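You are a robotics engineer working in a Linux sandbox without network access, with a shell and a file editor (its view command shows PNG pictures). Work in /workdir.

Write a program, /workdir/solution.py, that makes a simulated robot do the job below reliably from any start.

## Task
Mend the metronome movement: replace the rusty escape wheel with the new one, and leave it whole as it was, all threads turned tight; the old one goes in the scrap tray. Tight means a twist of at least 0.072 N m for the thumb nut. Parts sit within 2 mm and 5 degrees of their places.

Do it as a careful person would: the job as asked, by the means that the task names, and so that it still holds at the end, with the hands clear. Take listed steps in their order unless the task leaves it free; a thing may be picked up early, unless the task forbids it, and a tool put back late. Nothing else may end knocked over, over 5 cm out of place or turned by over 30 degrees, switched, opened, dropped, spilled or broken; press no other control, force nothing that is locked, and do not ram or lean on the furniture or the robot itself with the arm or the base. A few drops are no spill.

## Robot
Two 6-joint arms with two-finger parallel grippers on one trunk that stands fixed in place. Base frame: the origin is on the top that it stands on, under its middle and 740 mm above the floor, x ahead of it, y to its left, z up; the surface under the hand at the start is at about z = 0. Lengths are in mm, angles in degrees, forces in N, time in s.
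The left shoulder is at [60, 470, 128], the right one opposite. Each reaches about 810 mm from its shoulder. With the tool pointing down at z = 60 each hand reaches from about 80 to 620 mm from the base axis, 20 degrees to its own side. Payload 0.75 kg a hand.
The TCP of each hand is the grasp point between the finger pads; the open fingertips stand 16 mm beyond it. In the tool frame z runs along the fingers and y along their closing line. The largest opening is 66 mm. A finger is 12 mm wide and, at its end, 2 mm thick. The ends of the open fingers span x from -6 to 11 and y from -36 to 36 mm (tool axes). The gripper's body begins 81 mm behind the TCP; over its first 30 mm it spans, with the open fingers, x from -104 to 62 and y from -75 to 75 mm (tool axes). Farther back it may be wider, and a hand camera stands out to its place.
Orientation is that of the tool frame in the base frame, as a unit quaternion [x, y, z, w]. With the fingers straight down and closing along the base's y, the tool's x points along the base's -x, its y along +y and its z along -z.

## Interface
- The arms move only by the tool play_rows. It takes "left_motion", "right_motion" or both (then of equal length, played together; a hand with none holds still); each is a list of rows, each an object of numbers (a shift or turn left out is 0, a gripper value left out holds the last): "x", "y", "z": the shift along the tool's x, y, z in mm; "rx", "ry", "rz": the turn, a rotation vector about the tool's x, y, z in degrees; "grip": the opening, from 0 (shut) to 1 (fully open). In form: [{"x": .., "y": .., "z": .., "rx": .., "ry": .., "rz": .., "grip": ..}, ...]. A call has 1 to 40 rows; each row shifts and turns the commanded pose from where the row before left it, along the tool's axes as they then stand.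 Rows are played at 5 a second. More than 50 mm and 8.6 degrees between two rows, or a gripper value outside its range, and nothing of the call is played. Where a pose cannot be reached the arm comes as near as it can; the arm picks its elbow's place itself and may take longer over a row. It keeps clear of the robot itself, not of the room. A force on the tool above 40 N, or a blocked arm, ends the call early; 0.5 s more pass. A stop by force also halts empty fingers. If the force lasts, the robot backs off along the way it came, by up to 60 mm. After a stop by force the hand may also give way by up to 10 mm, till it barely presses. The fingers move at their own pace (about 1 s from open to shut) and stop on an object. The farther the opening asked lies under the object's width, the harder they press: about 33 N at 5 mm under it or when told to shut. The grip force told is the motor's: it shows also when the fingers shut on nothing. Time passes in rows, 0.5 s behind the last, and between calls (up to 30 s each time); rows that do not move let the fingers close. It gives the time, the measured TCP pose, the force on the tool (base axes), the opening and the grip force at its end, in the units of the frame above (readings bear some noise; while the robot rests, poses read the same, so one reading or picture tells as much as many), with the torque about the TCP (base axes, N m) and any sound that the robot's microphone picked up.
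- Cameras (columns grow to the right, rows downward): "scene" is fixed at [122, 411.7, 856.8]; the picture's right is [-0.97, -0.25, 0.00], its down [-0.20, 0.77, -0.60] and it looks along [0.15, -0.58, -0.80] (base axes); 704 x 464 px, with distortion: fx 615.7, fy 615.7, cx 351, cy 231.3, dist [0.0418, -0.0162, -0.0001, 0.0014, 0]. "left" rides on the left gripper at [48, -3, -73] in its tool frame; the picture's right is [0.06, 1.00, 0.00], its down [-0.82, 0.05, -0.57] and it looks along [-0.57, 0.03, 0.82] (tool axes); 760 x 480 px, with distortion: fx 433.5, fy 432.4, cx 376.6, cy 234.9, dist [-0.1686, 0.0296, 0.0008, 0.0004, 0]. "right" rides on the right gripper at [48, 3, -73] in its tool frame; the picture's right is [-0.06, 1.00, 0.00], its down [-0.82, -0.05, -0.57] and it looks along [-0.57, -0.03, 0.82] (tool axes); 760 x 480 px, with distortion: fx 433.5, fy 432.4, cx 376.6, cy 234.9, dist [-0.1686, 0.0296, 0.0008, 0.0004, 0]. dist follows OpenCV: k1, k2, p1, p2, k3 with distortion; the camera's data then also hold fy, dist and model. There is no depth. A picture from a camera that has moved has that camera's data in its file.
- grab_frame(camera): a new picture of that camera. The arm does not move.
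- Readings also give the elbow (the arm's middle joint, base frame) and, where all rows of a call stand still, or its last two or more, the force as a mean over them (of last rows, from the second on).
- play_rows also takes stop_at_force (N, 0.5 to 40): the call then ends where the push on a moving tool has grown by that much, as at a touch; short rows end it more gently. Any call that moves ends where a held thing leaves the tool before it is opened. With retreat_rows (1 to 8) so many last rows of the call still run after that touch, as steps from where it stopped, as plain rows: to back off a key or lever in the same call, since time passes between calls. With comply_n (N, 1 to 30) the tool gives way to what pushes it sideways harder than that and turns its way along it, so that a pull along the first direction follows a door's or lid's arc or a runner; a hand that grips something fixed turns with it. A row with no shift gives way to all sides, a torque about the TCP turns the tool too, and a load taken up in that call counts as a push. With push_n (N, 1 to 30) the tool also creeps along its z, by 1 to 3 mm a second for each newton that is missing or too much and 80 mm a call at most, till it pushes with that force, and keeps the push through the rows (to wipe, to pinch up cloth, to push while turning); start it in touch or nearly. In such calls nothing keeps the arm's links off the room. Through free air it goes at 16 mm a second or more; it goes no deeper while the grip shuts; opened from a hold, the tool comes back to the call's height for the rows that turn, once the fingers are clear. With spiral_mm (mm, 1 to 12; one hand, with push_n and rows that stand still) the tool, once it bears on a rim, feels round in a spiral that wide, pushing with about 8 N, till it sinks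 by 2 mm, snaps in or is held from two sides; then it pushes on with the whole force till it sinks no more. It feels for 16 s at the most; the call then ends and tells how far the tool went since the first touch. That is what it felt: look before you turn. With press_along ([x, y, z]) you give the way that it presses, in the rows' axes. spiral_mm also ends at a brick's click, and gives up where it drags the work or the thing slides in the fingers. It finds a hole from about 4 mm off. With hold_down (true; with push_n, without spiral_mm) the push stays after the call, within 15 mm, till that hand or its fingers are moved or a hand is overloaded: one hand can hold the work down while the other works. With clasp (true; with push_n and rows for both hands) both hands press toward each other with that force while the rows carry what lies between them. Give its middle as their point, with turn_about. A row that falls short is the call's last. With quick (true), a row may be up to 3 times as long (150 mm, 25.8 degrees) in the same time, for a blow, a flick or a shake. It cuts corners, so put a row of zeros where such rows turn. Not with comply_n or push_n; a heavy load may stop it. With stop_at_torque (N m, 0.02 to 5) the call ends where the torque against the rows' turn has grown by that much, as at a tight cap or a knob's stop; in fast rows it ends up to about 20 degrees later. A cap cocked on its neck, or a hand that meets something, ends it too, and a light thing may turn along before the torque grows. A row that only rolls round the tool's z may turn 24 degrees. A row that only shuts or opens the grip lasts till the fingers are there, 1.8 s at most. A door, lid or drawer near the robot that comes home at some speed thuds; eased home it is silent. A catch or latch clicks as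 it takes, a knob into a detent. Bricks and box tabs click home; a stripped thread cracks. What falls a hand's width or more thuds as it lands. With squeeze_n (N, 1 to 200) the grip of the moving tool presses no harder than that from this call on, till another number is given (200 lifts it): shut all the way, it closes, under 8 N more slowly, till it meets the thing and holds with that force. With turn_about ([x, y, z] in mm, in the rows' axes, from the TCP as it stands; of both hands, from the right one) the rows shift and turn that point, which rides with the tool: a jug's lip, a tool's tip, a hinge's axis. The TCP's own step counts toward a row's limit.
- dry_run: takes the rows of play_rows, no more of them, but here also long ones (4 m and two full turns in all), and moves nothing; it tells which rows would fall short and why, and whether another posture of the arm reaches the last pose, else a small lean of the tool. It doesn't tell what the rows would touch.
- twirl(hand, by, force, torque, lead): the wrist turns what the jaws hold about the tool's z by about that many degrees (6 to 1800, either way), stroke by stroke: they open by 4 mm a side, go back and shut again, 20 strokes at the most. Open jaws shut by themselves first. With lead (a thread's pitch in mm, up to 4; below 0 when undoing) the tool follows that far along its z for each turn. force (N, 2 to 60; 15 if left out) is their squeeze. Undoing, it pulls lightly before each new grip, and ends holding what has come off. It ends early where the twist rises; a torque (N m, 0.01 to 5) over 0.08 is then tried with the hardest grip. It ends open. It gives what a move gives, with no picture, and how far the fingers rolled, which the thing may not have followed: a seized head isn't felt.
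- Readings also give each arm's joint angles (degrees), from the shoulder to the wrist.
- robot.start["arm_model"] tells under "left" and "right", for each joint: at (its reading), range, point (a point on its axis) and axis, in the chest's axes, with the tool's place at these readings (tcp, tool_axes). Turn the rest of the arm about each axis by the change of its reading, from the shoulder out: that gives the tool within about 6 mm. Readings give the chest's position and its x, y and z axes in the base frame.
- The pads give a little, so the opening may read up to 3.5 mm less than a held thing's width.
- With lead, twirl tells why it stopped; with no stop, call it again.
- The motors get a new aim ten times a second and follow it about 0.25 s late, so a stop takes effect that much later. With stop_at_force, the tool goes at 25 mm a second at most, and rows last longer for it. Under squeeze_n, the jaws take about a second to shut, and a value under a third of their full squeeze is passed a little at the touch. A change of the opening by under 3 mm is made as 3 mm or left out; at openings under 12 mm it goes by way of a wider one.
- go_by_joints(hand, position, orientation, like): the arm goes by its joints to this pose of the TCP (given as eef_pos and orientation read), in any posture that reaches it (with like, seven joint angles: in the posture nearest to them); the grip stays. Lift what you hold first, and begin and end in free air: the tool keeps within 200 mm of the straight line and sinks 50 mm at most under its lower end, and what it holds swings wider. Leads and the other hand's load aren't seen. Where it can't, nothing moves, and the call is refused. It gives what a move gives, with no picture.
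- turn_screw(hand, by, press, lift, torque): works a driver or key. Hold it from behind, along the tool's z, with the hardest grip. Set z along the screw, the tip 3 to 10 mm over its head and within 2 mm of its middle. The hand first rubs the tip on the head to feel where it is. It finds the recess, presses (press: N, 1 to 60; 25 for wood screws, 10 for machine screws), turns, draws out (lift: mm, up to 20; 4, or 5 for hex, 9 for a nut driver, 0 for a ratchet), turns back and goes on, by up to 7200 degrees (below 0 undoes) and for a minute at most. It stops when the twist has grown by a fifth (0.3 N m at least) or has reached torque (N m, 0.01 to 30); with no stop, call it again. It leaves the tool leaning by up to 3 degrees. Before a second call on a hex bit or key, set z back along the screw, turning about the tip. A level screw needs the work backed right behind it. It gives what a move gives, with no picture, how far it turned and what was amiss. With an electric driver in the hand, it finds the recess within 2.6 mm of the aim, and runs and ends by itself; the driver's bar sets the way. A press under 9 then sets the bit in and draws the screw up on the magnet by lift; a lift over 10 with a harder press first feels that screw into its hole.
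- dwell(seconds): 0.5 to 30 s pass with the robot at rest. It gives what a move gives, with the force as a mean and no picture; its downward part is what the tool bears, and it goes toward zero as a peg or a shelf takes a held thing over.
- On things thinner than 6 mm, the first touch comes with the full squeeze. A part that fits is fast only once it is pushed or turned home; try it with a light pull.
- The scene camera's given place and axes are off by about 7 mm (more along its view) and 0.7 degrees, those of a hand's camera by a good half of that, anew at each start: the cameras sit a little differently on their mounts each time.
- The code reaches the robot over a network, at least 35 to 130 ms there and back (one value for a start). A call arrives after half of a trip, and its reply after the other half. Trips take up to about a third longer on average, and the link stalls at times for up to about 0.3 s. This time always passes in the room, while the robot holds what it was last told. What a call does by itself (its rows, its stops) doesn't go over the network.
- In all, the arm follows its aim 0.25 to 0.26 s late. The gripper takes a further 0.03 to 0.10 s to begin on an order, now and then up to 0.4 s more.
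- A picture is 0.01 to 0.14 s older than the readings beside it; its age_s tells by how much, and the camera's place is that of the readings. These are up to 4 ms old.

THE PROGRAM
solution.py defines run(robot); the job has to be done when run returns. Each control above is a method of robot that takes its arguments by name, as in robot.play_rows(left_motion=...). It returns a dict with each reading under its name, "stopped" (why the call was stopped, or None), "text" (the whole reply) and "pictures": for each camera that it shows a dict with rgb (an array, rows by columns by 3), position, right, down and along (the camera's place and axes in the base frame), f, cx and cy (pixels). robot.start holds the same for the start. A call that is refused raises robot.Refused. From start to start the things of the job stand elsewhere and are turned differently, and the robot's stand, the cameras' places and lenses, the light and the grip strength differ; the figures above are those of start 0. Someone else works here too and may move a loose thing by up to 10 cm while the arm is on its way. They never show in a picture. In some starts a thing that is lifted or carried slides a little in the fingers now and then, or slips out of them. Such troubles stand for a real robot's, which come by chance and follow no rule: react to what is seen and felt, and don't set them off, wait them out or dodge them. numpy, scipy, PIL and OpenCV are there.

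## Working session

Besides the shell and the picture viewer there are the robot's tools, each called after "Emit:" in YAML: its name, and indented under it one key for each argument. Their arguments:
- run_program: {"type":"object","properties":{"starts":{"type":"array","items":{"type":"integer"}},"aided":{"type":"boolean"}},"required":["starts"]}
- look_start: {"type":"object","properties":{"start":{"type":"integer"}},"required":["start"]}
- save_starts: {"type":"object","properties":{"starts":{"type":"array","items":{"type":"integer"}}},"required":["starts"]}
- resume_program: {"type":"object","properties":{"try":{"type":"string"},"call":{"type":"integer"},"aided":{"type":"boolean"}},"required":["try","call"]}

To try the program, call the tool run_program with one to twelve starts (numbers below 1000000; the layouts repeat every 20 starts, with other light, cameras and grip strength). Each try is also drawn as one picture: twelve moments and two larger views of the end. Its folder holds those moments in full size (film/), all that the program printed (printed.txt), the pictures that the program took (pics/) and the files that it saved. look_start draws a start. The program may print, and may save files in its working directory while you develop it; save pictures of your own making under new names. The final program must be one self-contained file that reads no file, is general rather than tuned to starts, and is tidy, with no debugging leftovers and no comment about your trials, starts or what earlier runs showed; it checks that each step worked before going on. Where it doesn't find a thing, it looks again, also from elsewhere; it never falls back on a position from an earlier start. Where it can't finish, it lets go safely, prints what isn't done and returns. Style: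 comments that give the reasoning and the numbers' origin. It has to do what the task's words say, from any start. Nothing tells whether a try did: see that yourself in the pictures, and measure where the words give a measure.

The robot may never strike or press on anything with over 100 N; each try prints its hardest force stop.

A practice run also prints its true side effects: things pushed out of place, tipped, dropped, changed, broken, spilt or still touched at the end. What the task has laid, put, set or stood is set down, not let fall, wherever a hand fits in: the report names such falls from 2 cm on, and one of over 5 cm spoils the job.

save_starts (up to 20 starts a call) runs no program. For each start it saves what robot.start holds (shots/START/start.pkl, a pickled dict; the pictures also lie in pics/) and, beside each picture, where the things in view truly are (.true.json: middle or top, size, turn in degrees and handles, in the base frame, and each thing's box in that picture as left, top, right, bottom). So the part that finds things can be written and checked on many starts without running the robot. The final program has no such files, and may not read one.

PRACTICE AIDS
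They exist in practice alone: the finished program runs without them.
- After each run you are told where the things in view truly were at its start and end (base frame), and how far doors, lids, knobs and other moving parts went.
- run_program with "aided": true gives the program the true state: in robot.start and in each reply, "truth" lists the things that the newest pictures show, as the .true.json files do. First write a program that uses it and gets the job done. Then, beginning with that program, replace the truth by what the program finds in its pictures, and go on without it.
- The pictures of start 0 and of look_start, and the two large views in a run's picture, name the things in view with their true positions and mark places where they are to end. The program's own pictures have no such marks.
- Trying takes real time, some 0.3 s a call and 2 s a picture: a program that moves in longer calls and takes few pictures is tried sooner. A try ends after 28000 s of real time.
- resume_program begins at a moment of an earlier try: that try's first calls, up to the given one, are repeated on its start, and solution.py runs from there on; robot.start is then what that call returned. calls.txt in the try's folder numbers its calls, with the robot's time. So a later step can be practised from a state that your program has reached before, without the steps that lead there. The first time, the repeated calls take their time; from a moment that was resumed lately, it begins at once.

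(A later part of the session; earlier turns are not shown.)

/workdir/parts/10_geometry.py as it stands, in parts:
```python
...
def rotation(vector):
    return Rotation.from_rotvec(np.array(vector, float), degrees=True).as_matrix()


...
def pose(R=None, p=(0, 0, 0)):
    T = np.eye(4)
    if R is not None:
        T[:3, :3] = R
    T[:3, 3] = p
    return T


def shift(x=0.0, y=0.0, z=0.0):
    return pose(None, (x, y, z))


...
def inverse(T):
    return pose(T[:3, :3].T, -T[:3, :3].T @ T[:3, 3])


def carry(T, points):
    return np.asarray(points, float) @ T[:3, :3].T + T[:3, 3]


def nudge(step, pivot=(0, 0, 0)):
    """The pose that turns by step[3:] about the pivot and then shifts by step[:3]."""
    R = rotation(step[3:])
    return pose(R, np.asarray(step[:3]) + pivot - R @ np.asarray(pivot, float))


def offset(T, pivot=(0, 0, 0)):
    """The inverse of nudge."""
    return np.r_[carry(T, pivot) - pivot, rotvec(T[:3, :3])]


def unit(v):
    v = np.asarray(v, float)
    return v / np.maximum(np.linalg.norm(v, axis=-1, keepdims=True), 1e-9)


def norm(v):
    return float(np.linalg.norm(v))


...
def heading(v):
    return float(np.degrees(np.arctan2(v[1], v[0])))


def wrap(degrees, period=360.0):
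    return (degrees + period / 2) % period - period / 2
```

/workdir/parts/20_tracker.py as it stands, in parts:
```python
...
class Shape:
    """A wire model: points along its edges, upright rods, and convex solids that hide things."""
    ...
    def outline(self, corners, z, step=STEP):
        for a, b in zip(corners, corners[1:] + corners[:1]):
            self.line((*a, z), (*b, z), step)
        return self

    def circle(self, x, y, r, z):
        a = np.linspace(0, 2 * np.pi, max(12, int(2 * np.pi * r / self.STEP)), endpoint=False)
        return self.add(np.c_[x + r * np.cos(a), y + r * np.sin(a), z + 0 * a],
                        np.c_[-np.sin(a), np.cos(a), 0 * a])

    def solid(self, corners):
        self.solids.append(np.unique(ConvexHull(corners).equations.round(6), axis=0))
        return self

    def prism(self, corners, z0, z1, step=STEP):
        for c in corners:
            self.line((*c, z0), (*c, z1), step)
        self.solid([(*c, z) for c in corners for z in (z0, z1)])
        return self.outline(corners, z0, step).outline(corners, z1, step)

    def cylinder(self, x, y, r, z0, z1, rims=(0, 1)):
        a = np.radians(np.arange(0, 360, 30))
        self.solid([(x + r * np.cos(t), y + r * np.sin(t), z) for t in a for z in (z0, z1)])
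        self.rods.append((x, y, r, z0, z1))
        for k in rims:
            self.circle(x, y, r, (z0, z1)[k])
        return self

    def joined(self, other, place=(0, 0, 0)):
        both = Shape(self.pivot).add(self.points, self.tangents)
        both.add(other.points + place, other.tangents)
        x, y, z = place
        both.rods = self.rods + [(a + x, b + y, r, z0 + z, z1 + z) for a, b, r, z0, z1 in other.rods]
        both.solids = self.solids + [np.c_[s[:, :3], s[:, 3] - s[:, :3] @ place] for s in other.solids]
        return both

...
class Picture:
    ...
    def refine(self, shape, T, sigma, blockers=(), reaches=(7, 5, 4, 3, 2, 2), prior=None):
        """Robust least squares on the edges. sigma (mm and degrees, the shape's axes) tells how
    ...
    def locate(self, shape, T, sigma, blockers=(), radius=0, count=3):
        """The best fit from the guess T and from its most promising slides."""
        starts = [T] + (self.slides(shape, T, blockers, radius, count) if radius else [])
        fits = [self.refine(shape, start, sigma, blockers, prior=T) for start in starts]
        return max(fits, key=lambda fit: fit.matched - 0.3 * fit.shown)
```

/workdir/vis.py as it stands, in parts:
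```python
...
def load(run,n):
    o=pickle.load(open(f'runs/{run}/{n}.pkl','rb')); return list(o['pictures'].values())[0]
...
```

```bash
cd /workdir && ls -la --time-style=full-iso runs/010_start1/printed.txt runs/010_start1/solution.py runs/010_start1/log.pkl runs/009_start1/log.pkl; cat > parts/30_arm.py <<'EOF'


# --------------------------------------------------------------------------------------
# The arm: its geometry, its friction, and where it truly is.
# --------------------------------------------------------------------------------------

OPENING = 66.0                          # mm between the open fingers
TIP = 16.0                              # mm from the TCP to the fingertips
DOWN = np.diag([-1.0, 1.0, -1.0])       # fingers down, closing along y


class Trouble(Exception):
    """A step did not work, and trying again did not help."""


class Chain:
    """Kinematics of one arm in the base frame, from the start's arm model."""

    JOINTS = [0, 1, 3, 4, 5, 6]         # the third of the seven readings belongs to no joint

    def __init__(self, model, chest):
        self.at, self.range, points, axes = (
            np.array(model[key], float)[self.JOINTS] for key in ("at", "range", "point", "axis"))
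        self.points, self.axes = points + chest, unit(axes)
        self.end = pose(Rotation.from_matrix(np.transpose(model["tool_axes"])).as_matrix(),
                        np.add(model["tcp"], chest))

    def links(self, q):
        """A point on each joint's axis, the axes, and the tool's pose."""
        T, points, axes = np.eye(4), [], []
        for R, p, a in zip(rotation(self.axes * (q - self.at)[:, None]), self.points, self.axes):
            points.append(carry(T, p))
            axes.append(T[:3, :3] @ a)
            T = T @ pose(R, p - R @ p)
        return np.array(points), np.array(axes), T @ self.end

    def tool(self, q):
        return self.links(q)[2]

    def gap(self, q, goal):
        """The way from the tool to the goal, and the Jacobian, in mm and degrees."""
        points, axes, T = self.links(q)
        J = np.c_[np.radians(np.cross(axes, T[:3, 3] - points)), axes].T
        return offset(goal @ inverse(T), T[:3, 3]), J

    def solve(self, goal, q):
        for _ in range(30):
            miss, J = self.gap(q, goal)
            if np.abs(miss).max() < 1e-3:
                return q
            step = np.linalg.lstsq(J, miss, rcond=None)[0]
            q = q + step * min(1, 20 / np.abs(step).max())
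        return None

    def joints(self, coarse, tool):
        """The joint angles are told to 0.1 degrees, a millimetre at the tool; the told pose
        refines them. Each reading is weighed by its rounding and noise."""
        miss, J = self.gap(coarse, tool)
        scatter = np.repeat([0.07, 0.05], 3)
        A = np.vstack([J / scatter[:, None], np.eye(6) / 0.03])
        return coarse + np.linalg.lstsq(A, np.r_[miss / scatter, np.zeros(6)], rcond=None)[0]

    def sag(self, q):
        """Degrees by which the wrist's two joints bend, unread, under the hand's weight."""
        points, axes, T = self.links(q)
        weights = [(4.4, (points[4] + points[5]) / 2), (6.9, carry(T, (-8, 0, -85)))]     # N, mm
        torque = sum(np.cross(centre - points[4], -weight * UP) for weight, centre in weights) / 1000
        return (axes @ torque) * (0, 0, 0, 0.5, 0.33, 0)                                  # degrees per N m


class Friction:
    """A joint stays put while its aim is within a band about it, but for a slow creep toward the
    aim. Middle and width of each band are learnt from every free move by a Kalman filter."""

    CREEP = np.array([10.0, 25.0, 10.0, 8.0, 3.5, 15.0])            # s, time constants
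    BAND = np.array([0.17, 0.7, 0.5, 0.17, 0.2, 0.18])              # degrees, usual half widths
    SCATTER = np.array([0.03, 0.07, 0.08, 0.09, 0.12, 0.12])        # degrees, of one small move

    def __init__(self):
        self.middle, self.band = np.zeros(6), self.BAND.copy()
        self.cov = np.array([np.diag([0.3, 0.3 * b]) ** 2 for b in self.BAND])

    def doubt(self, degrees):
        self.cov[:, 0, 0] += np.square(degrees)

    def follow(self, q, aims, middle, band):
        for aim in aims:
            pull = aim - middle - q
            held = np.clip(pull, -band, band)
            q = q + pull - held + held * 0.2 / self.CREEP            # a row lasts 0.2 s
        return q

    def learn(self, before, aims, after):
        aims = list(aims) + [aims[-1]] * 2                          # the half second behind the last row
        travel = np.abs(np.diff([before] + aims, axis=0)).sum(axis=0)
        self.doubt(0.15 * self.SCATTER + 0.02 * np.sqrt(travel.max()) * self.BAND / 0.5)
        expected, *others = (self.follow(before, aims, self.middle + a, self.band + b)
                             for a, b in ((0, 0), (0.05, 0), (0, 0.05)))
        H = np.transpose([(other - expected) / 0.05 for other in others])
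        spread = np.einsum("jab,jb->ja", self.cov, H)
        total = np.sum(H * spread, axis=1) + self.SCATTER ** 2
        surprise = np.clip(after - expected, -3 * np.sqrt(total), 3 * np.sqrt(total))
        gain = spread / total[:, None]
        self.middle = self.middle + gain[:, 0] * surprise
        self.band = np.clip(self.band + gain[:, 1] * surprise, 0.4 * self.BAND, 2 * self.BAND)
        self.cov = self.cov - gain[:, :, None] * spread[:, None, :]

    def lead(self, step, seconds):
        """How far from a joint its aim must lie to move it by step in that time."""
        creep = np.clip(step / (1 - np.exp(-seconds / self.CREEP)), -self.band, self.band)
        return self.middle + creep + step - creep * (1 - np.exp(-seconds / self.CREEP))


class Calibration:
    """Where the hand and its camera truly are in the movement's frame: an iterated Kalman filter
    on the joints' zero errors, the camera's seat, the base's place, and a small rest that holds
    only near the present posture. The priors are the errors that the robot's data sheet gives."""

    JOINTS, SEAT, BASE, REST = (slice(k, k + 6) for k in (0, 6, 12, 18))
    REST_SIGMA = np.array([0.3, 0.3, 0.4, 0.12, 0.12, 0.1])
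    PIVOT = np.array([0.0, 0.0, TIP])

    def __init__(self, chain, camera):
        self.chain, self.camera = chain, camera
        self.origin = np.eye(4)         # first guess of the base's pose
        self.x = np.zeros(24)
        self.cov = np.diag(np.r_[1.5, 0.8, 0.8, 3, 1.5, 3.5, 3.5, 3.5, 3.5, 0.4, 0.5, 0.3,
                                 20, 20, 1.5, 0.05, 0.05, 6, self.REST_SIGMA] ** 2)
        self.last = None

    def base(self, x):
        return nudge(x[self.BASE]) @ self.origin

    def tool(self, q, x=None):
        x = self.x if x is None else x
        T = self.base(x) @ self.chain.tool(q + x[self.JOINTS] + self.chain.sag(q))
        return nudge(x[self.REST], carry(T, self.PIVOT)) @ T

    def mount(self, x=None):
        return nudge((self.x if x is None else x)[self.SEAT], self.PIVOT) @ self.camera

    def eye(self, q, x=None):
        return self.tool(q, x) @ self.mount(x)

    def solve(self, goal, q):
        """The joint readings at which the tool is truly at the goal, or None."""
        goal = inverse(nudge(self.x[self.REST], carry(goal, self.PIVOT)) @ self.base(self.x)) @ goal
        q = self.chain.solve(goal, q)
        return None if q is None else q - self.x[self.JOINTS] - self.chain.sag(q)

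    def moved(self, q):
        """The rest is forgotten over some 60 mm or 60 degrees."""
        T = self.chain.tool(q)
        if self.last is not None:
            keep = np.ones(24)
            keep[self.REST] = np.exp(-(norm(offset(inverse(self.last) @ T)) / 60) ** 2)
            self.x = self.x * keep
            self.cov = self.cov * np.outer(keep, keep)
            self.cov[self.REST, self.REST] += np.diag(self.REST_SIGMA ** 2 * (1 - keep[-1] ** 2))
        self.last = T

    def slopes(self, miss, x):
        here = miss(x)
        return here, np.transpose([(here - miss(x + 0.01 * e)) / 0.01 for e in np.eye(24)])

    def spread(self, expected, pivot):
        """The standard deviations of a shape's expected pose in the camera, in the shape's axes."""
        back = inverse(expected(self.x))
        H = self.slopes(lambda x: offset(back @ expected(x), pivot), self.x)[1]
        return np.sqrt(np.diag(H @ self.cov @ H.T))

    def learn(self, expected, fit, pivot, floor):
        """Takes in a fit of a shape whose pose in the camera should be expected(x). No fit is
        trusted beyond floor (mm and degrees), as the wire models are not perfect."""
        noise = np.linalg.inv(fit.info + 1e-4 * np.eye(6)) + np.diag(np.square(floor))
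        x = self.x
        for _ in range(3):
            miss, H = self.slopes(lambda x: offset(inverse(expected(x)) @ fit.T, pivot), x)
            gain = self.cov @ H.T @ np.linalg.inv(H @ self.cov @ H.T + noise)
            x = self.x + gain @ (miss + H @ (x - self.x))
        self.x, self.cov = x, self.cov - gain @ H @ self.cov


class Arm:
    """One arm. Poses are those of the true tool in the movement's frame."""

    def __init__(self, robot, side):
        self.robot, self.side = robot, side
        self.chain = Chain(robot.start["arm_model"][side], robot.start["chest position"])
        self.friction = Friction()
        self.read(robot.start)
        self.command = self.reading
        self.calibration = Calibration(self.chain, inverse(self.reading) @ Picture(
            robot.start["pictures"][side]).given)

    def read(self, reply):
        def value(name):
            return reply[f"{self.side}_{name}"]
        self.reading = pose(Rotation.from_quat(value("orientation")).as_matrix(), value("eef_pos"))
        self.q = self.chain.joints(np.array(value("joint angles"))[Chain.JOINTS], self.reading)
        self.width = value("grip_width")
        self.reply = reply

    @property
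    def tool(self):
        return self.calibration.tool(self.q)

    @property
    def eye(self):
        return self.calibration.eye(self.q)

    def solve(self, goal, margin=6):
        """The usual posture (elbow up, wrist not flipped) for a goal, or None if it is out of reach."""
        local = inverse(self.calibration.base(self.calibration.x)) @ goal
        way = local[:3, 3] - 200 * local[:3, 2] - self.chain.points[0]       # shoulder to wrist
        now = self.chain.points[4] - self.chain.points[0]
        turn = wrap(heading(way) - heading(now)) * self.chain.axes[0, 2]
        q = np.array([self.chain.at[0] + turn, 20, 80, 0, 80, 0])
        q[5] = -heading((inverse(self.chain.tool(q)) @ local)[:2, 0])
        q = self.calibration.solve(goal, q)
        if q is None:
            return None
        q[5] = wrap(q[5])
        inside = np.all((q > self.chain.range[:, 0] + margin) & (q < self.chain.range[:, 1] - margin))
        return q if inside else None

    def play(self, aims, grip=None, free=True, **options):
        """Plays one row for each aim (joint angles). free: nothing is touched on the way."""
        for first in range(0, len(aims), 40):
            rows, before = [], self.q
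            for aim in aims[first:first + 40]:
                T = self.chain.tool(aim)
                step = offset(inverse(self.command) @ T).round(4)
                rows.append(dict(zip(("x", "y", "z", "rx", "ry", "rz"), step.tolist())))
                self.command = T
            if grip is not None:
                rows[0]["grip"] = float(np.clip(grip / OPENING, 0, 1))
            self.read(self.robot.play_rows(**{f"{self.side}_motion": rows}, **options))
            log("play", self.side, len(rows), "t", self.reply["t"], "pos", self.tool[:3, 3], "w", self.width, self.reply["stopped"])
            if self.reply["stopped"]:
                self.command = self.reading
                self.friction.doubt(0.4)
                return False
            if free:
                self.friction.learn(before, aims[first:first + 40], self.q)
        return True

    def line(self, goal, speed):
        """Joint angles, row by row, along a straight line to the goal, easing in and out."""
        end, start = self.solve(goal, margin=2), self.tool
        if end is None:
            raise Trouble("a place is out of reach")
        # The easing's top speed is 1.5 times its mean; a row may turn by 8.6 degrees.
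        turn = np.abs(np.diff(self.chain.links((self.q + end) / 2)[1].T * (end - self.q), n=0).sum(axis=1))
        count = int(np.ceil(1.5 * max(norm(goal[:3, 3] - start[:3, 3]) / speed * 5, norm(turn) / 6))) + 1
        path = []
        for s in np.arange(1, count + 1) / count:
            s = s * s * (3 - 2 * s)
            q = self.q + s * (end - self.q)
            between = pose(self.calibration.tool(q)[:3, :3], (1 - s) * start[:3, 3] + s * goal[:3, 3])
            straight = self.calibration.solve(between, q)
            path.append(q if straight is None else straight)
        return path

    def move(self, goal, speed=120, grip=None, **options):
        """A straight move at up to speed mm/s. Each joint's aim leads by its band, and ends in
        the band's middle, so that the arm then stands still."""
        path = self.line(goal, speed)
        way = np.clip((path[-1] - self.q) / (0.3 * self.friction.band), -1, 1)
        steps = np.diff([self.q] + path, axis=0)
        leads = [np.where(np.abs(step) > 0.02, np.sign(step), way) for step in steps]
        for k in range(1, len(leads)):
            leads[k] = np.where(np.abs(steps[k]) > 0.02, leads[k], leads[k - 1])
        aims = [q + self.friction.middle + lead * self.friction.band for q, lead in zip(path, leads)]
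        return self.play(aims + aims[-1:] + [path[-1] + self.friction.middle], grip, **options)

    def miss(self, goal, point):
        """How far a point of the tool is from its goal, and the turn that is missing."""
        return offset(goal @ inverse(self.tool), carry(self.tool, point))

    def settle(self, goal, across=0.3, along=0.6, point=(0, 0, TIP), tries=25):
        """Small pushes until the point is within these bounds of its goal, level and upright."""
        end = self.calibration.solve(goal, self.q)
        for count in range(tries):
            miss = self.miss(goal, point)
            slack = 1 + max(count - 8, 0) / 8
            if end is None or (norm(miss[:2]) < across * slack and abs(miss[2]) < along * slack
                               and norm(miss[3:]) < (0.25 + across) * slack):
                break
            push = self.q + self.friction.lead(end - self.q, 1.2)
            self.play([push] * 6 + [end + self.friction.middle])
        log("settle", count, miss)

    def look(self):
        self.calibration.moved(self.q)
        return Picture(self.robot.grab_frame(camera=self.side)["pictures"][self.side])
EOF
```

```text
-rw-r--r-- 1 agent agent 121291 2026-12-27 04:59:02.749017021 +0000 runs/009_start1/log.pkl
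-rw-r--r-- 1 agent agent  77725 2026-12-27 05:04:31.665032745 +0000 runs/010_start1/log.pkl
-rw-r--r-- 1 agent agent      0 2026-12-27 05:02:20.213997820 +0000 runs/010_start1/printed.txt
-rw-r--r-- 1 agent agent   5442 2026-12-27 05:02:19.856634368 +0000 runs/010_start1/solution.py
```

```bash
cd /workdir && cat > parts/25_shapes.py <<'EOF'


# --------------------------------------------------------------------------------------
# The things' shapes, measured in close pictures. The movement's frame has its origin on the
# table under the middle of its base, y along its length toward the two nuts that stand side by side.
# --------------------------------------------------------------------------------------

BOARD = 13.0                            # height of the workboard's top
PLATE_FOOT, PLATE_TOP = 58.0, 59.9
NUT_RADIUS, NUT_HEIGHT = 7.36, 11.0
STUD_TOP = 69.0
STUDS = [(-18.95, -38.84), (-21.0, 38.24), (21.0, 38.24)]
ESCAPE, CENTRE, BARREL = (3.96, -18.72), (-6.05, -3.2), (0.0, 20.35)     # the arbors
KNOB, KNOB_HALF, KNOB_TOP = (13.08, 5.4), 6.75, 74.0
OUTLINE = [(-27, -45.5), (12.3, -45.5), (27, -30.75), (27, 45.5), (-27, 45.5)]


def box(x, y, half_x, half_y):
    return [(x - half_x, y - half_y), (x + half_x, y - half_y), (x + half_x, y + half_y), (x - half_x, y + half_y)]


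def frame_shape():
    shape = Shape((0, 0, 55))
    base = box(0, 0, 41.7, 59.6)
    shape.outline(base, 30, 2.5).solid([(*c, z) for c in base for z in (BOARD, 30)])
    shape.prism(OUTLINE, 30, 32.1, 2)
    for x, y in STUDS:
        shape.cylinder(x, y, 3.7, 32.1, PLATE_FOOT, (0,))
    return shape


def plate_shape():
    """Its origin is on its underside."""
    top, knob = PLATE_TOP - PLATE_FOOT, KNOB_TOP - PLATE_FOOT
    shape = Shape((0, 0, top)).prism(OUTLINE, 0, top).prism(box(*KNOB, KNOB_HALF, KNOB_HALF), top, knob)
    shape.outline([(9.61, -35.53), (20.88, -25.7), (20.88, -7.77), (9.61, -7.77)], top)
    for x, y in (ESCAPE, CENTRE, BARREL):
        shape.circle(x, y, 2.15, top)
    return shape.circle(*KNOB, 2, knob + 0.2)


def nut_shape():
    """Its origin is the middle of its underside."""
    shape = Shape((0, 0, NUT_HEIGHT)).cylinder(0, 0, NUT_RADIUS, 0, NUT_HEIGHT, (1,))
    return shape.circle(0, 0, 2.06, NUT_HEIGHT)


def finger_shape(width):
    """The fingers' outlines as their own camera sees them, in the tool's frame."""
    shape = Shape((0, 0, 16))
    for side, flare in ((-1, 15.4), (1, 16.8)):
        def at(x, y, z):
            return x, side * (width / 2 + y), z
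        shape.line(at(8.7, 1.65, 16), at(14.7, flare, -15)).line(at(-1.2, -0.15, 16), at(-19.9, 5.2, -35))
        shape.line(at(8.7, -0.15, 16), at(-1.2, -0.15, 16), 0.5).line(at(8.7, 0.05, 16), at(8.7, 1.45, 16), 0.3)
    return shape


def finger_solids(width):
    shape = Shape()
    for side in (-1, 1):
        shape.solid([(x, side * (width / 2 + y), z) for x, y, z in (
            (9.2, -0.4, 16.5), (-1.7, -0.4, 16.5), (9.2, 2.2, 16.5), (-1.7, 2.2, 16.5),
            (25, 3, -60), (25, 42, -60), (-30, 7, -60), (-30, 42, -60))])
    return shape


FRAME, PLATE, NUT = frame_shape(), plate_shape(), nut_shape()
EOF
cat > build.py <<'EOF'
import glob,sys
LOG='''

_log=[]
def log(*a):
    with np.printoptions(precision=2,suppress=True,linewidth=200):
        s=' '.join(str(round(x,3) if isinstance(x,float) else x) for x in a)
    open('log.txt','a').write(s+'\\n')
def keep(name,obj):
    import pickle
    pickle.dump(obj,open(name+'.pkl','wb'))
'''
src=''.join(open(f).read() for f in sorted(glob.glob('parts/[0-8]*.py')))+LOG+''.join(open(f).read() for f in sys.argv[1:])
open('solution.py','w').write(src)
compile(src,'solution.py','exec')
EOF
cat > exp1.py <<'EOF'
def hand(p,yaw=0,lean=(0,0,0)):
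    return pose(rotation(lean)@rotation((0,0,yaw))@DOWN,p)
def whole(nuts=(0,1,2),plate=True):
    S=FRAME
    if plate: S=S.joined(PLATE,(0,0,PLATE_FOOT))
    for k in nuts: S=S.joined(NUT,(*STUDS[k],60))
    return S
def seat(arm,pic):
    cal=arm.calibration; S=finger_shape(arm.width); ex=lambda x:inverse(cal.mount(x))
    f=pic.locate(S,ex(cal.x),[4,4,4,.5,.5,.3],(),30)
    f=pic.refine(S,f.T,[4,4,4,.5,.5,.3],prior=ex(cal.x))
    log('fingers',f.share,f.shown)
    cal.learn(ex,f,S.pivot,[.05,.05,.2,.2,.2,.2]); log('seat',cal.x[6:12])
N=[0]
def snap(arm,tag,**k):
    pic=arm.look(); N[0]+=1
    keep('s%02d_%s'%(N[0],tag),dict(rgb=pic.rgb,focal=pic.focal,centre=pic.centre,dist=pic.dist,eye=arm.eye,mount=arm.calibration.mount(),w=arm.width,q=arm.q,**k)); return pic
def sight(arm,S,tag='m'):
    pic=snap(arm,tag); cal=arm.calibration; ex=lambda x:inverse(cal.eye(arm.q,x))
    sg=cal.spread(ex,S.pivot); bl=[(finger_solids(arm.width),inverse(cal.mount()))]; T=ex(cal.x)
    sg=np.maximum(sg*2,[1,1,1,.5,.5,.5])
    if sg[:3].max()>5:
        fits=[pic.locate(S,T@nudge([0,0,dz,0,0,a],S.pivot),sg,bl,70,2) for a in (-5,0,5) for dz in (-5,5)]
        f=max(fits,key=lambda f:f.matched-.3*f.shown); f=pic.refine(S,f.T,sg,bl)
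    else: f=pic.locate(S,T,sg,bl,15 if sg[:3].max()>1.5 else 0,2)
    log('sight',tag,'share',f.share,f.shown,'sg',sg,'innov',offset(inverse(T)@f.T,S.pivot))
    if f.share>.5: cal.learn(ex,f,S.pivot,[.08,.08,.2,.12,.12,.06])
    log('   x',cal.x[:6],cal.x[12:18],cal.x[18:])
    return pic
def begin(robot):
    y0=[t for t in robot.start['truth'] if t['name']=='movement frame'][0]['centre'][1]
    A={h:Arm(robot,h) for h in ['left','right']}
    for a in A.values(): a.calibration.origin=shift(-300,-y0,0)
    sg=1 if y0>-10 else -1
    arm,other=(A['left'],A['right']) if sg>0 else (A['right'],A['left'])
    other.move(hand([0,-330*sg-y0,250]),200)
    arm.move(hand([0,0,150],-40*sg),200)
    seat(arm,arm.look())
    S=whole(); sight(arm,S)
    for p,yaw,lean in [((0,0,120),50,(0,0,0)),((0,0,120),-130,(0,0,0)),((-20,20*sg,125),-60,(-12*sg,-12,0)),((10,-10*sg,110),-10,(8*sg,5,0))]:
        arm.move(hand(p,yaw*sg,lean),150); sight(arm,S)
    return arm,other,sg
def state(arm,tag):
    o=arm.reply; h=arm.side
    log(tag,'tool',offset(arm.tool@inverse(hand([0,0,0],heading(-arm.tool[:2,0])))),'yaw',heading(-arm.tool[:2,0]),'w',arm.width,'gf',o[h+'_grip_force'],'F',o[h+'_contact_force'],'T',o[h+'_ft_torque'],'cmd-q',arm.chain.solve(arm.command,arm.q)-arm.q-arm.friction.middle)
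    log('   ',[l for l in o['text'].split('\n') if not l.startswith(('left_','right_','chest'))])
def run(robot):
    arm,other,sg=begin(robot)
    x,y=STUDS[2]; yaw=-90
    arm.move(hand([x,y,100],yaw),grip=30); arm.settle(hand([x,y,100],yaw)); sight(arm,whole())
    log('fr',arm.friction.middle,arm.friction.band)
    arm.move(hand([x,y,79],yaw),40); arm.settle(hand([x,y,79],yaw)); sight(arm,whole()); arm.settle(hand([x,y,79],yaw))
    state(arm,'before')
    for k in range(6):
        arm.read(robot.twirl(hand=arm.side,by=-720,lead=-0.7,force=15)); state(arm,'twirl'); snap(arm,'tw')
EOF
python build.py exp1.py
```

```text
(no output)
```

Emit:
run_program:
  starts: [3]
  aided: true

```text
start 3: the program ran to its end; ended at 335 s after 64 calls; force stops 0; side effects: clock nut is still touched; picture: runs/011_start3/film.png
truly, at the start (base frame, mm): spring barrel middle [300.0, 40.0, 45.0], turned -90.0 degrees; centre wheel middle [294.0, 17.0, 45.0], turned -90.0 degrees; new wheel middle [237.0, -83.0, 25.0], turned -103.0 degrees; front plate middle [300.0, 20.0, 66.0], turned -90.0 degrees; thumb nut middle [279.0, 58.0, 66.0], turned -90.0 degrees; thumb nut middle [321.0, 58.0, 66.0], turned -90.0 degrees; thumb nut middle [281.0, -19.0, 66.0], turned -90.0 degrees; rusty escape wheel middle [304.0, 1.0, 45.0], turned -90.0 degrees; scrap tray top [380.0, -115.0, 17.0], turned -90.0 degrees; metronome case middle [388.0, -242.0, 58.0], turned 0.0 degrees; scrap tray middle [380.0, -115.0, 23.0], turned -90.0 degrees; movement frame middle [300.0, 20.0, 41.0], turned -90.0 degrees; metronome workboard middle [335.0, 20.0, 13.0], turned -90.0 degrees; metronome leaflet middle [611.0, -73.0, 133.0], turned -91.0 degrees
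truly, at the end (base frame, mm): spring barrel middle [300.0, 40.0, 45.0], turned -90.0 degrees; centre wheel middle [294.0, 17.0, 45.0], turned -90.0 degrees; new wheel middle [237.0, -83.0, 25.0], turned -103.0 degrees; front plate middle [300.0, 20.0, 66.0], turned -90.0 degrees; thumb nut middle [279.0, 58.0, 66.0], turned -90.0 degrees; thumb nut middle [321.0, 59.0, 67.0], turned -110.0 degrees; thumb nut middle [281.0, -19.0, 66.0], turned -90.0 degrees; rusty escape wheel middle [304.0, 1.0, 45.0], turned -90.0 degrees; scrap tray top [380.0, -115.0, 17.0], turned -90.0 degrees; movement frame middle [300.0, 20.0, 41.0], turned -90.0 degrees; metronome workboard middle [335.0, 20.0, 13.0], turned -90.0 degrees; scrap tray middle [380.0, -115.0, 23.0], turned -90.0 degrees; metronome case middle [388.0, -242.0, 58.0], turned 0.0 degrees; metronome leaflet middle [611.0, -73.0, 133.0], turned -91.0 degrees; teal t-shirt middle [308.0, -631.0, 32.0], its own corners (two of the hem, then the upper outer ends) [[229.0, -635.0, 1.0], [301.0, -627.0, 1.0], [358.0, -729.0, 1.0], [253.0, -554.0, 1.0]], the middle of its top edge [392.0, -653.0, 5.0], 20% lying open
```

```bash
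cd /workdir && cat runs/011_start3/log.txt | cut -c1-330
```

```text
play right 9 t 2.4 pos [  -0.12 -349.68  250.85] w 65.9 None
play left 13 t 5.6 pos [  0.13  -0.78 148.69] w 65.9 None
fingers 0.944 193
seat [ 2.72 -0.66  3.03 -0.1  -0.29 -0.21]
sight m share 0.847 817 sg [54.4  46.98 16.8   4.38  5.61 14.22] innov [ 0.66 -9.66 -1.48 -0.81 -2.96 -2.28]
   x [-0.57 -0.17  0.13  2.18  2.05  0.66] [9.83 3.05 0.3  0.   0.   1.08] [0.   0.   0.02 0.01 0.01 0.  ]
play left 25 t 12.1 pos [ -0.23   0.85 115.55] w 65.9 None
sight m share 0.838 706 sg [1.35 1.27 1.21 0.91 0.78 0.5 ] innov [-0.46 -0.41  0.16 -0.27  0.13  0.  ]
   x [-0.71 -0.2   0.2   2.11  2.18 -0.6 ] [ 9.11  1.94  0.37  0.   -0.    2.21] [ 0.09  0.08 -0.04  0.02 -0.02  0.  ]
play left 40 t 21.1 pos [ -1.09  -1.67 121.22] w 65.9 None
play left 8 t 23.2 pos [ -0.36  -0.93 121.14] w 65.9 None
sight m share 0.866 681 sg [1.14 1.   1.05 0.65 0.66 0.5 ] innov [ 0.96  0.28  0.44  0.24 -0.3  -0.08]
   x [-0.32 -0.05 -0.05  2.28  2.29  1.56] [12.14  4.11  0.25  0.    0.    0.45] [-0.22 -0.11 -0.19 -0.02  0.03  0.02]
play left 21 t 28.1 pos [-18.47  21.61 125.9 ] w 65.9 None
sight m share 0.737 851 sg [1.   1.39 1.37 0.86 0.86 0.5 ] innov [ 0.27  0.23 -0.62 -0.43  0.07 -0.13]
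   x [-0.33  0.16 -0.3   2.25  2.33  0.51] [11.54  4.93  0.92  0.01  0.01  1.51] [-0.17 -0.04  0.17  0.03  0.06  0.02]
play left 18 t 32.5 pos [ 10.16  -8.68 109.3 ] w 65.9 None
sight m share 0.785 770 sg [1.   1.   1.09 0.5  0.5  0.5 ] innov [-0.    0.12 -0.41 -0.04 -0.2   0.05]
   x [-0.28  0.09 -0.21  2.28  2.35  0.34] [12.22  4.86  0.8   0.01  0.01  1.71] [-0.05 -0.05  0.21  0.02  0.06 -0.02]
play left 24 t 38.0 pos [21.48 37.82 98.34] w 30.0 None
play left 7 t 40.0 pos [ 20.74  39.08 101.27] w 30.0 None
play left 7 t 41.9 pos [ 19.82  39.06 103.51] w 30.0 None
play left 7 t 43.9 pos [20.   39.47 99.55] w 30.0 None
play left 7 t 45.9 pos [20.58 38.08 98.93] w 30.0 None
play left 7 t 47.9 pos [21.13 37.87 99.8 ] w 30.0 None
play left 7 t 49.8 pos [ 20.35  38.24 100.1 ] w 30.0 None
play left 7 t 51.8 pos [21.96 38.31 99.91] w 30.0 None
play left 7 t 53.8 pos [19.76 36.55 97.47] w 30.0 None
play left 7 t 55.7 pos [21.15 37.13 98.06] w 30.0 None
play left 7 t 57.7 pos [19.91 37.62 98.41] w 30.0 None
play left 7 t 59.7 pos [ 20.62  37.61 100.37] w 30.0 None
play left 7 t 61.6 pos [21.23 39.93 99.66] w 30.0 None
play left 7 t 63.6 pos [ 20.36  38.61 100.1 ] w 30.0 None
play left 7 t 65.6 pos [ 20.2   37.02 101.1 ] w 30.0 None
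play left 7 t 67.5 pos [ 21.63  38.07 101.1 ] w 30.0 None
play left 7 t 69.6 pos [20.58 37.93 99.42] w 30.0 None
settle 16 [ 0.4   0.33  0.58  0.08  0.07 -0.09]
sight m share 0.791 674 sg [1.02 1.   1.   0.5  0.5  0.5 ] innov [-0.52  0.32  0.32 -0.31 -0.01  0.1 ]
   x [-0.5   0.12 -0.3   2.24  2.43  0.88] [10.41  3.66  0.58  0.01  0.01  0.94] [ 0.14 -0.13 -0.11  0.07 -0.   -0.04]
fr [-0.06 -0.43 -0.1   0.18 -0.03 -0.16] [0.16 0.8  0.25 0.1  0.21 0.17]
play left 7 t 71.7 pos [22.17 39.24 80.46] w 30.0 None
play left 7 t 73.7 pos [21.51 38.9  78.8 ] w 30.0 None
play left 7 t 75.8 pos [22.45 38.25 79.14] w 30.0 None
play left 7 t 77.7 pos [21.72 37.46 79.2 ] w 30.0 None
play left 7 t 79.7 pos [19.35 38.21 78.19] w 30.0 None
play left 7 t 81.7 pos [19.89 37.28 78.63] w 30.0 None
play left 7 t 83.7 pos [19.55 38.49 78.7 ] w 30.0 None
play left 7 t 85.6 pos [22.72 38.35 78.91] w 30.0 None
play left 7 t 87.6 pos [21.68 37.97 79.11] w 30.0 None
play left 7 t 89.6 pos [20.3  38.48 78.94] w 30.0 None
play left 7 t 91.5 pos [21.45 38.82 79.15] w 30.0 None
play left 7 t 93.5 pos [20.32 37.77 79.23] w 30.0 None
play left 7 t 95.5 pos [20.31 37.88 79.28] w 30.0 None
play left 7 t 97.4 pos [21.22 38.71 79.11] w 30.0 None
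play left 7 t 99.4 pos [20.85 38.05 79.02] w 30.0 None
settle 14 [ 0.18  0.22 -0.02  0.11 -0.09  0.23]
sight m share 0.742 637 sg [1.  1.  1.  0.5 0.5 0.5] innov [ 0.13 -0.02 -0.12 -0.15  0.04  0.11]
   x [-0.5   0.12 -0.29  2.2   2.43  0.87] [10.29  3.55  0.68  0.01  0.01  0.93] [ 0.08 -0.13 -0.01  0.09 -0.01 -0.07]
play left 7 t 101.5 pos [19.97 38.79 79.45] w 30.0 None
play left 7 t 103.5 pos [20.58 38.59 78.92] w 30.0 None
play left 7 t 105.5 pos [22.57 38.08 79.25] w 30.0 None
play left 7 t 107.4 pos [20.68 38.51 78.31] w 30.0 None
play left 7 t 109.4 pos [21.03 38.35 79.53] w 30.0 None
settle 5 [ 0.02 -0.11 -0.53  0.01 -0.16  0.2 ]
before tool [21.03 38.35 79.53 -0.01  0.16 -0.  ] yaw -90.198 w 30.0 gf 0.1 F [-0.6, 0.2, -1.5] T [0.07, -0.06, 0.01] cmd-q [ 0.05 -0.01  0.08 -0.1  -0.15  0.24]
    ['t: 109.4', "left joints allow a turn about the tool's z of: [140.0, -200.0]"]
twirl tool [24.41 34.92 77.47 -0.46  0.79 -0.  ] yaw 95.552 w 65.9 gf 0.1 F [-2.8, 4.7, -1.9] T [-0.2, -0.21, 0.02] cmd-q [  0.5   -0.98   1.31  -0.93  -0.32 175.17]
    ['t: 174.4', 'fingers rolled: -182.0', 'strokes: 4']
twirl tool [22.69 34.23 79.19 -0.65  1.19 -0.  ] yaw 109.868 w 12.9 gf 15.6 F [-1.5, 1.6, 0.1] T [-0.24, -0.03, -0.04] cmd-q [  0.44  -0.94   1.57  -1.32  -0.75 160.95]
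    ['t: 199.7', 'fingers rolled: -3.0', 'strokes: 3', 'stopped: the arm has no room for the strokes']
twirl tool [20.65 41.85 79.62 -0.14  1.73  0.  ] yaw 100.008 w 14.0 gf 15.2 F [-0.2, 1.1, -0.4] T [-0.01, 0.07, 0.04] cmd-q [  0.8    0.07  -0.06  -1.51  -0.87 171.23]
    ['t: 234.9', 'fingers rolled: -65.0', 'strokes: 4', 'stopped: the arm has no room for the strokes']
twirl tool [23.05 36.21 79.28 -0.44  2.86  0.02] yaw 120.142 w 13.7 gf 12.9 F [1.1, -2.6, -0.3] T [0.1, -0.13, -0.04] cmd-q [  1.12  -1.41   2.35  -2.64  -2.19 151.64]
    ['t: 280.2', 'fingers rolled: -158.0', 'strokes: 5', 'stopped: the arm has no room for the strokes']
twirl tool [23.41 36.82 79.85 -0.8   3.66  0.04] yaw 120.884 w 14.0 gf 13.4 F [-2.7, 2.5, 0.8] T [-0.15, -0.3, -0.01] cmd-q [  1.54  -1.43   2.46  -3.52  -2.46 151.52]
    ['t: 302.8', 'fingers rolled: -3.0', 'strokes: 3', 'stopped: the arm has no room for the strokes']
twirl tool [21.77 36.59 78.69 -0.6   4.35 -0.02] yaw 91.048 w 13.7 gf 14.7 F [2.3, -4.3, -0.4] T [0.15, 0.09, -0.03] cmd-q [  1.56  -1.74   2.73  -4.01  -2.98 181.55]
    ['t: 335.4', 'fingers rolled: -3.0', 'strokes: 3', 'stopped: the arm has no room for the strokes']
```

```bash
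cd /workdir && python - <<'EOF'
s=open('exp1.py').read()
open('expc.py','w').write(s[:s.index('def run(robot)')])
EOF
cat > exp2.py <<'EOF'
def run(robot):
    arm=Arm(robot,'left'); goal=hand([320,80,120],-90)
    arm.move(goal); arm.move(hand([320,80,100],-90)); arm.move(goal); end=arm.solve(goal); F=arm.friction; E=np.eye(6); D=[]
    for v in range(6):
        for k in range(14):
            e=end-arm.q; push=arm.q+F.lead(e,1.2); rest=end+F.middle
            if v==0: aims=[push]*6+[rest]
            if v==1: aims=[push]*6+[rest]*5
            if v==2: aims=[rest+E[1]*.2]*6+[rest]
            if v==3: push[3:]=rest[3:]; aims=[push]*6+[rest]
            if v==4: aims=[arm.q+F.lead(e,.5),rest]
            if v==5: aims=[rest+(push-rest)*a for a in (.25,.5,.75,1,1,1,1,.75,.5,.25,0)]
            q0=arm.q.copy(); m=F.middle.copy(); arm.play(aims)
            D.append(dict(v=v,q0=q0,q=arm.q.copy(),end=end,aims=aims,m=m,b=F.band.copy(),miss=arm.miss(goal,(0,0,16))))
    keep('D',D)
EOF
python build.py expc.py exp2.py
```

```text
(no output)
```

Emit:
run_program:
  starts: [3,12]

```text
start 3: the program ran to its end; ended at 183 s after 87 calls; force stops 0; side effects: none; picture: runs/012_start3/film.png
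truly, at the start (base frame, mm): spring barrel middle [300.0, 40.0, 45.0], turned -90.0 degrees; centre wheel middle [294.0, 17.0, 45.0], turned -90.0 degrees; new wheel middle [237.0, -83.0, 25.0], turned -103.0 degrees; front plate middle [300.0, 20.0, 66.0], turned -90.0 degrees; thumb nut middle [279.0, 58.0, 66.0], turned -90.0 degrees; thumb nut middle [321.0, 58.0, 66.0], turned -90.0 degrees; thumb nut middle [281.0, -19.0, 66.0], turned -90.0 degrees; rusty escape wheel middle [304.0, 1.0, 45.0], turned -90.0 degrees; scrap tray top [380.0, -115.0, 17.0], turned -90.0 degrees; metronome case middle [388.0, -242.0, 58.0], turned 0.0 degrees; scrap tray middle [380.0, -115.0, 23.0], turned -90.0 degrees; movement frame middle [300.0, 20.0, 41.0], turned -90.0 degrees; metronome workboard middle [335.0, 20.0, 13.0], turned -90.0 degrees; metronome leaflet middle [611.0, -73.0, 133.0], turned -91.0 degrees
truly, at the end (base frame, mm): spring barrel middle [300.0, 40.0, 45.0], turned -90.0 degrees; centre wheel middle [294.0, 17.0, 45.0], turned -90.0 degrees; new wheel middle [237.0, -83.0, 25.0], turned -103.0 degrees; front plate middle [300.0, 20.0, 66.0], turned -90.0 degrees; thumb nut middle [279.0, 58.0, 66.0], turned -90.0 degrees; thumb nut middle [321.0, 58.0, 66.0], turned -90.0 degrees; thumb nut middle [281.0, -19.0, 66.0], turned -90.0 degrees; rusty escape wheel middle [304.0, 1.0, 45.0], turned -90.0 degrees; scrap tray top [380.0, -115.0, 17.0], turned -90.0 degrees; movement frame middle [300.0, 20.0, 41.0], turned -90.0 degrees; metronome workboard middle [335.0, 20.0, 13.0], turned -90.0 degrees; metronome case middle [388.0, -242.0, 58.0], turned 0.0 degrees; scrap tray middle [380.0, -115.0, 23.0], turned -90.0 degrees; metronome leaflet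 middle [611.0, -73.0, 133.0], turned -91.0 degrees

start 12: the program ran to its end; ended at 181 s after 87 calls; force stops 0; side effects: none; picture: runs/012_start12/film.png
truly, at the start (base frame, mm): spring barrel middle [300.0, 90.0, 45.0], turned -90.0 degrees; centre wheel middle [294.0, 67.0, 45.0], turned -90.0 degrees; new wheel middle [198.0, -85.0, 25.0], turned -1.0 degrees; front plate middle [300.0, 70.0, 66.0], turned -90.0 degrees; thumb nut middle [279.0, 108.0, 66.0], turned -90.0 degrees; thumb nut middle [321.0, 108.0, 66.0], turned -90.0 degrees; thumb nut middle [281.0, 31.0, 66.0], turned -90.0 degrees; rusty escape wheel middle [304.0, 51.0, 45.0], turned -90.0 degrees; scrap tray top [380.0, -65.0, 17.0], turned -90.0 degrees; scrap tray middle [380.0, -65.0, 23.0], turned -90.0 degrees; metronome case middle [388.0, -192.0, 58.0], turned 0.0 degrees; movement frame middle [300.0, 70.0, 41.0], turned -90.0 degrees; metronome workboard middle [335.0, 70.0, 13.0], turned -90.0 degrees; metronome leaflet middle [597.0, 57.0, 133.0], turned -90.0 degrees
truly, at the end (base frame, mm): spring barrel middle [300.0, 90.0, 45.0], turned -90.0 degrees; centre wheel middle [294.0, 67.0, 45.0], turned -90.0 degrees; new wheel middle [198.0, -85.0, 25.0], turned -1.0 degrees; front plate middle [300.0, 70.0, 66.0], turned -90.0 degrees; thumb nut middle [279.0, 108.0, 66.0], turned -90.0 degrees; thumb nut middle [321.0, 108.0, 66.0], turned -90.0 degrees; thumb nut middle [281.0, 31.0, 66.0], turned -90.0 degrees; rusty escape wheel middle [304.0, 51.0, 45.0], turned -90.0 degrees; scrap tray top [380.0, -65.0, 17.0], turned -90.0 degrees; movement frame middle [300.0, 70.0, 41.0], turned -90.0 degrees; metronome workboard middle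 [335.0, 70.0, 13.0], turned -90.0 degrees; scrap tray middle [380.0, -65.0, 23.0], turned -90.0 degrees; metronome case middle [388.0, -192.0, 58.0], turned 0.0 degrees; metronome leaflet middle [597.0, 57.0, 133.0], turned -90.0 degrees
```

```bash
cd /workdir && python - <<'EOF'
import pickle,numpy as np
np.set_printoptions(precision=2,suppress=True,linewidth=200,floatmode='fixed')
for r in ['012_start3','012_start12']:
    D=pickle.load(open(f'runs/{r}/D.pkl','rb'))
    for v in range(6):
        d=[e for e in D if e['v']==v][2:]
        print(r,v,'miss rms',np.sqrt(np.mean([e['miss'][:3]**2 for e in d],0)),'q rms',np.sqrt(np.mean([(e['q']-e['end'])**2 for e in d],0)))
D=pickle.load(open(f'runs/012_start3/D.pkl','rb'))
for e in D[:14]+D[28:42]: print(e['v'],'push',e['aims'][0]-e['end'],'res',e['q']-e['end'],'m',e['m'])
EOF
```

```text
012_start3 0 miss rms [0.83 0.98 1.40] q rms [0.10 0.03 0.27 0.07 0.19 0.15]
012_start3 1 miss rms [0.82 0.93 1.06] q rms [0.11 0.02 0.21 0.09 0.18 0.13]
012_start3 2 miss rms [0.27 0.26 0.73] q rms [0.02 0.04 0.19 0.07 0.18 0.16]
012_start3 3 miss rms [0.64 0.89 1.43] q rms [0.04 0.06 0.33 0.06 0.24 0.14]
012_start3 4 miss rms [0.77 0.76 1.02] q rms [0.07 0.05 0.23 0.05 0.12 0.13]
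012_start3 5 miss rms [1.23 1.00 1.09] q rms [0.09 0.03 0.21 0.07 0.17 0.14]
012_start12 0 miss rms [0.40 0.44 0.49] q rms [0.06 0.12 0.14 0.12 0.12 0.16]
012_start12 1 miss rms [0.46 0.19 0.34] q rms [0.06 0.03 0.06 0.10 0.12 0.11]
012_start12 2 miss rms [0.26 0.46 0.17] q rms [0.02 0.01 0.05 0.11 0.16 0.25]
012_start12 3 miss rms [0.39 0.30 0.14] q rms [0.04 0.02 0.05 0.09 0.12 0.07]
012_start12 4 miss rms [0.19 0.32 0.50] q rms [0.04 0.06 0.07 0.09 0.10 0.12]
012_start12 5 miss rms [0.50 0.26 0.36] q rms [0.05 0.03 0.09 0.03 0.13 0.15]
0 push [ 0.11 -0.23 -0.68  0.22  0.06 -0.22] res [-0.08 -0.01  0.18  0.02 -0.13 -0.26] m [ 0.02 -0.28 -0.15  0.10 -0.10 -0.08]
0 push [ 0.15  0.02 -0.78 -0.04  0.11  0.14] res [ 0.07 -0.04  0.11 -0.10 -0.33 -0.18] m [ 0.04 -0.28 -0.22  0.09 -0.06 -0.00]
0 push [-0.08  0.35 -0.83  0.24  0.20  0.21] res [ 0.11 -0.01 -0.40  0.01 -0.02  0.01] m [ 0.02 -0.28 -0.25  0.12  0.02  0.05]
0 push [-0.14 -0.01  0.42  0.04  0.07 -0.08] res [ 0.09 -0.06  0.06  0.01  0.14  0.03] m [-0.02 -0.27 -0.15  0.12  0.02  0.04]
0 push [-0.18  0.36 -0.60  0.07 -0.18 -0.12] res [ 0.06 -0.03 -0.33 -0.00  0.14 -0.00] m [-0.05 -0.27 -0.17  0.12  0.01  0.04]
0 push [-0.20  0.28  0.41  0.13 -0.23  0.06] res [ 0.10 -0.04 -0.09 -0.10  0.16  0.25] m [-0.07 -0.25 -0.15  0.12 -0.03  0.04]
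0 push [-0.24  0.39  0.45  0.24 -0.27 -0.13] res [-0.19 -0.01 -0.20  0.13  0.27 -0.06] m [-0.10 -0.24 -0.11  0.12 -0.07  0.03]
0 push [ 0.07 -0.09  0.50 -0.03 -0.34  0.20] res [ 0.07 -0.04 -0.02 -0.00  0.16  0.12] m [-0.06 -0.24 -0.06  0.09 -0.12  0.05]
0 push [-0.22  0.40  0.08  0.10 -0.38 -0.13] res [ 0.06 -0.01 -0.06 -0.11  0.19  0.12] m [-0.09 -0.23 -0.06  0.09 -0.15  0.02]
0 push [-0.24 -0.05  0.46  0.21 -0.42 -0.16] res [-0.10 -0.04  0.00  0.11  0.09 -0.08] m [-0.10 -0.23 -0.05  0.10 -0.19 -0.00]
0 push [ 0.05  0.41 -0.06 -0.04 -0.42  0.16] res [-0.01 -0.00 -0.08  0.05  0.18 -0.05] m [-0.07 -0.22 -0.05  0.07 -0.21  0.01]
0 push [ 0.03 -0.18  0.53 -0.05 -0.46  0.18] res [ 0.01 -0.00 -0.33  0.04  0.29 -0.05] m [-0.07 -0.22 -0.04  0.06 -0.24  0.02]
0 push [-0.17 -0.18  0.59 -0.07 -0.53  0.19] res [ 0.01  0.01 -0.29 -0.06 -0.23  0.22] m [-0.07 -0.22  0.02  0.05 -0.30  0.03]
0 push [-0.15 -0.45  0.75  0.17 -0.03 -0.15] res [ 0.16 -0.03  0.59 -0.09 -0.25  0.34] m [-0.07 -0.22  0.18  0.06 -0.25 -0.00]
2 push [-0.09 -0.01 -0.00  0.07 -0.06 -0.10] res [ 0.01 -0.00 -0.08  0.05  0.15 -0.14] m [-0.09 -0.21 -0.00  0.07 -0.06 -0.10]
2 push [-0.09  0.00 -0.00  0.04 -0.14 -0.09] res [ 0.02  0.02 -0.10  0.04 -0.15 -0.16] m [-0.09 -0.20 -0.00  0.04 -0.14 -0.09]
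2 push [-0.09  0.00  0.00  0.04 -0.11 -0.09] res [-0.01  0.00 -0.08  0.00  0.15 -0.17] m [-0.09 -0.20  0.00  0.04 -0.11 -0.09]
2 push [-0.08  0.01  0.00  0.04 -0.14 -0.09] res [-0.01 -0.00 -0.10 -0.02  0.18 -0.17] m [-0.08 -0.19  0.00  0.04 -0.14 -0.09]
2 push [-0.08  0.01  0.01  0.04 -0.15 -0.09] res [-0.00 -0.00 -0.11 -0.01  0.17 -0.16] m [-0.08 -0.19  0.01  0.04 -0.15 -0.09]
2 push [-0.09  0.01  0.01  0.04 -0.16 -0.09] res [-0.01  0.01 -0.16  0.00  0.18 -0.17] m [-0.09 -0.19  0.01  0.04 -0.16 -0.09]
2 push [-0.08  0.01  0.02  0.04 -0.17 -0.09] res [ 0.03  0.01 -0.16 -0.07  0.20 -0.15] m [-0.08 -0.19  0.02  0.04 -0.17 -0.09]
2 push [-0.09  0.01  0.03  0.05 -0.18 -0.09] res [ 0.02  0.01 -0.15 -0.08  0.21 -0.15] m [-0.09 -0.19  0.03  0.05 -0.18 -0.09]
2 push [-0.09  0.02  0.03  0.05 -0.20 -0.09] res [ 0.04  0.03 -0.19 -0.10  0.22 -0.15] m [-0.09 -0.18  0.03  0.05 -0.20 -0.09]
2 push [-0.09  0.01  0.04  0.05 -0.21 -0.09] res [ 0.03  0.02 -0.20 -0.08  0.20 -0.15] m [-0.09 -0.19  0.04  0.05 -0.21 -0.09]
2 push [-0.09  0.02  0.05  0.05 -0.22 -0.09] res [ 0.03  0.05 -0.25 -0.08  0.22 -0.15] m [-0.09 -0.18  0.05  0.05 -0.22 -0.09]
2 push [-0.09  0.01  0.07  0.05 -0.24 -0.08] res [ 0.02  0.05 -0.26 -0.09  0.19 -0.15] m [-0.09 -0.19  0.07  0.05 -0.24 -0.08]
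2 push [-0.09  0.01  0.08  0.06 -0.25 -0.08] res [ 0.02  0.07 -0.26 -0.09  0.18 -0.16] m [-0.09 -0.19  0.08  0.06 -0.25 -0.08]
2 push [-0.09  0.01  0.09  0.06 -0.26 -0.08] res [ 0.02  0.06 -0.23 -0.09  0.06 -0.16] m [-0.09 -0.19  0.09  0.06 -0.26 -0.08]
```

```bash
cd /workdir && cat > exp2.py <<'EOF'
def run(robot):
    A=[Arm(robot,h) for h in ('left','right')]; D=[]
    A[0].move(hand([300,120,120],-54)); A[1].move(hand([300,-120,120],54))
    robot.dwell(seconds=20)
    def t(tag,f,n=8):
        for k in range(n):
            rows=f(k)+[{'x':0.}]*4
            o=robot.play_rows(left_motion=rows,right_motion=rows)
            for a in A: a.read(o)
            D.append(dict(tag=tag,t=o['t'],q=[a.q for a in A],p=[a.reading[:3,3] for a in A],F=[a.reading[:3,:3].T@o[a.side+'_mean force'] for a in A]))
    t('zero',lambda k:[],4)
    t('acc.03',lambda k:[{'x':.03}],10)
    t('acc.1',lambda k:[{'x':-.1}],10)
    t('pm.3',lambda k:[{'x':.3},{'x':-.3}])
    t('pm1',lambda k:[{'x':1.},{'x':-1.}])
    t('z1',lambda k:[{'z':1.},{'z':-1.}])
    t('z2',lambda k:[{'z':2.},{'z':-2.}])
    t('z4',lambda k:[{'z':4.},{'z':-4.}])
    t('rz.2',lambda k:[{'rz':.2},{'rz':-.2}])
    t('rz1',lambda k:[{'rz':1.},{'rz':-1.}])
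    t('rz5',lambda k:[{'rz':5.},{'rz':-5.}])
    t('grip',lambda k:[{'grip':.9+.1*(k%2)}])
    t('same',lambda k:[{'grip':1.}])
    keep('D',D)
EOF
python build.py expc.py exp2.py
```

```text
(no output)
```

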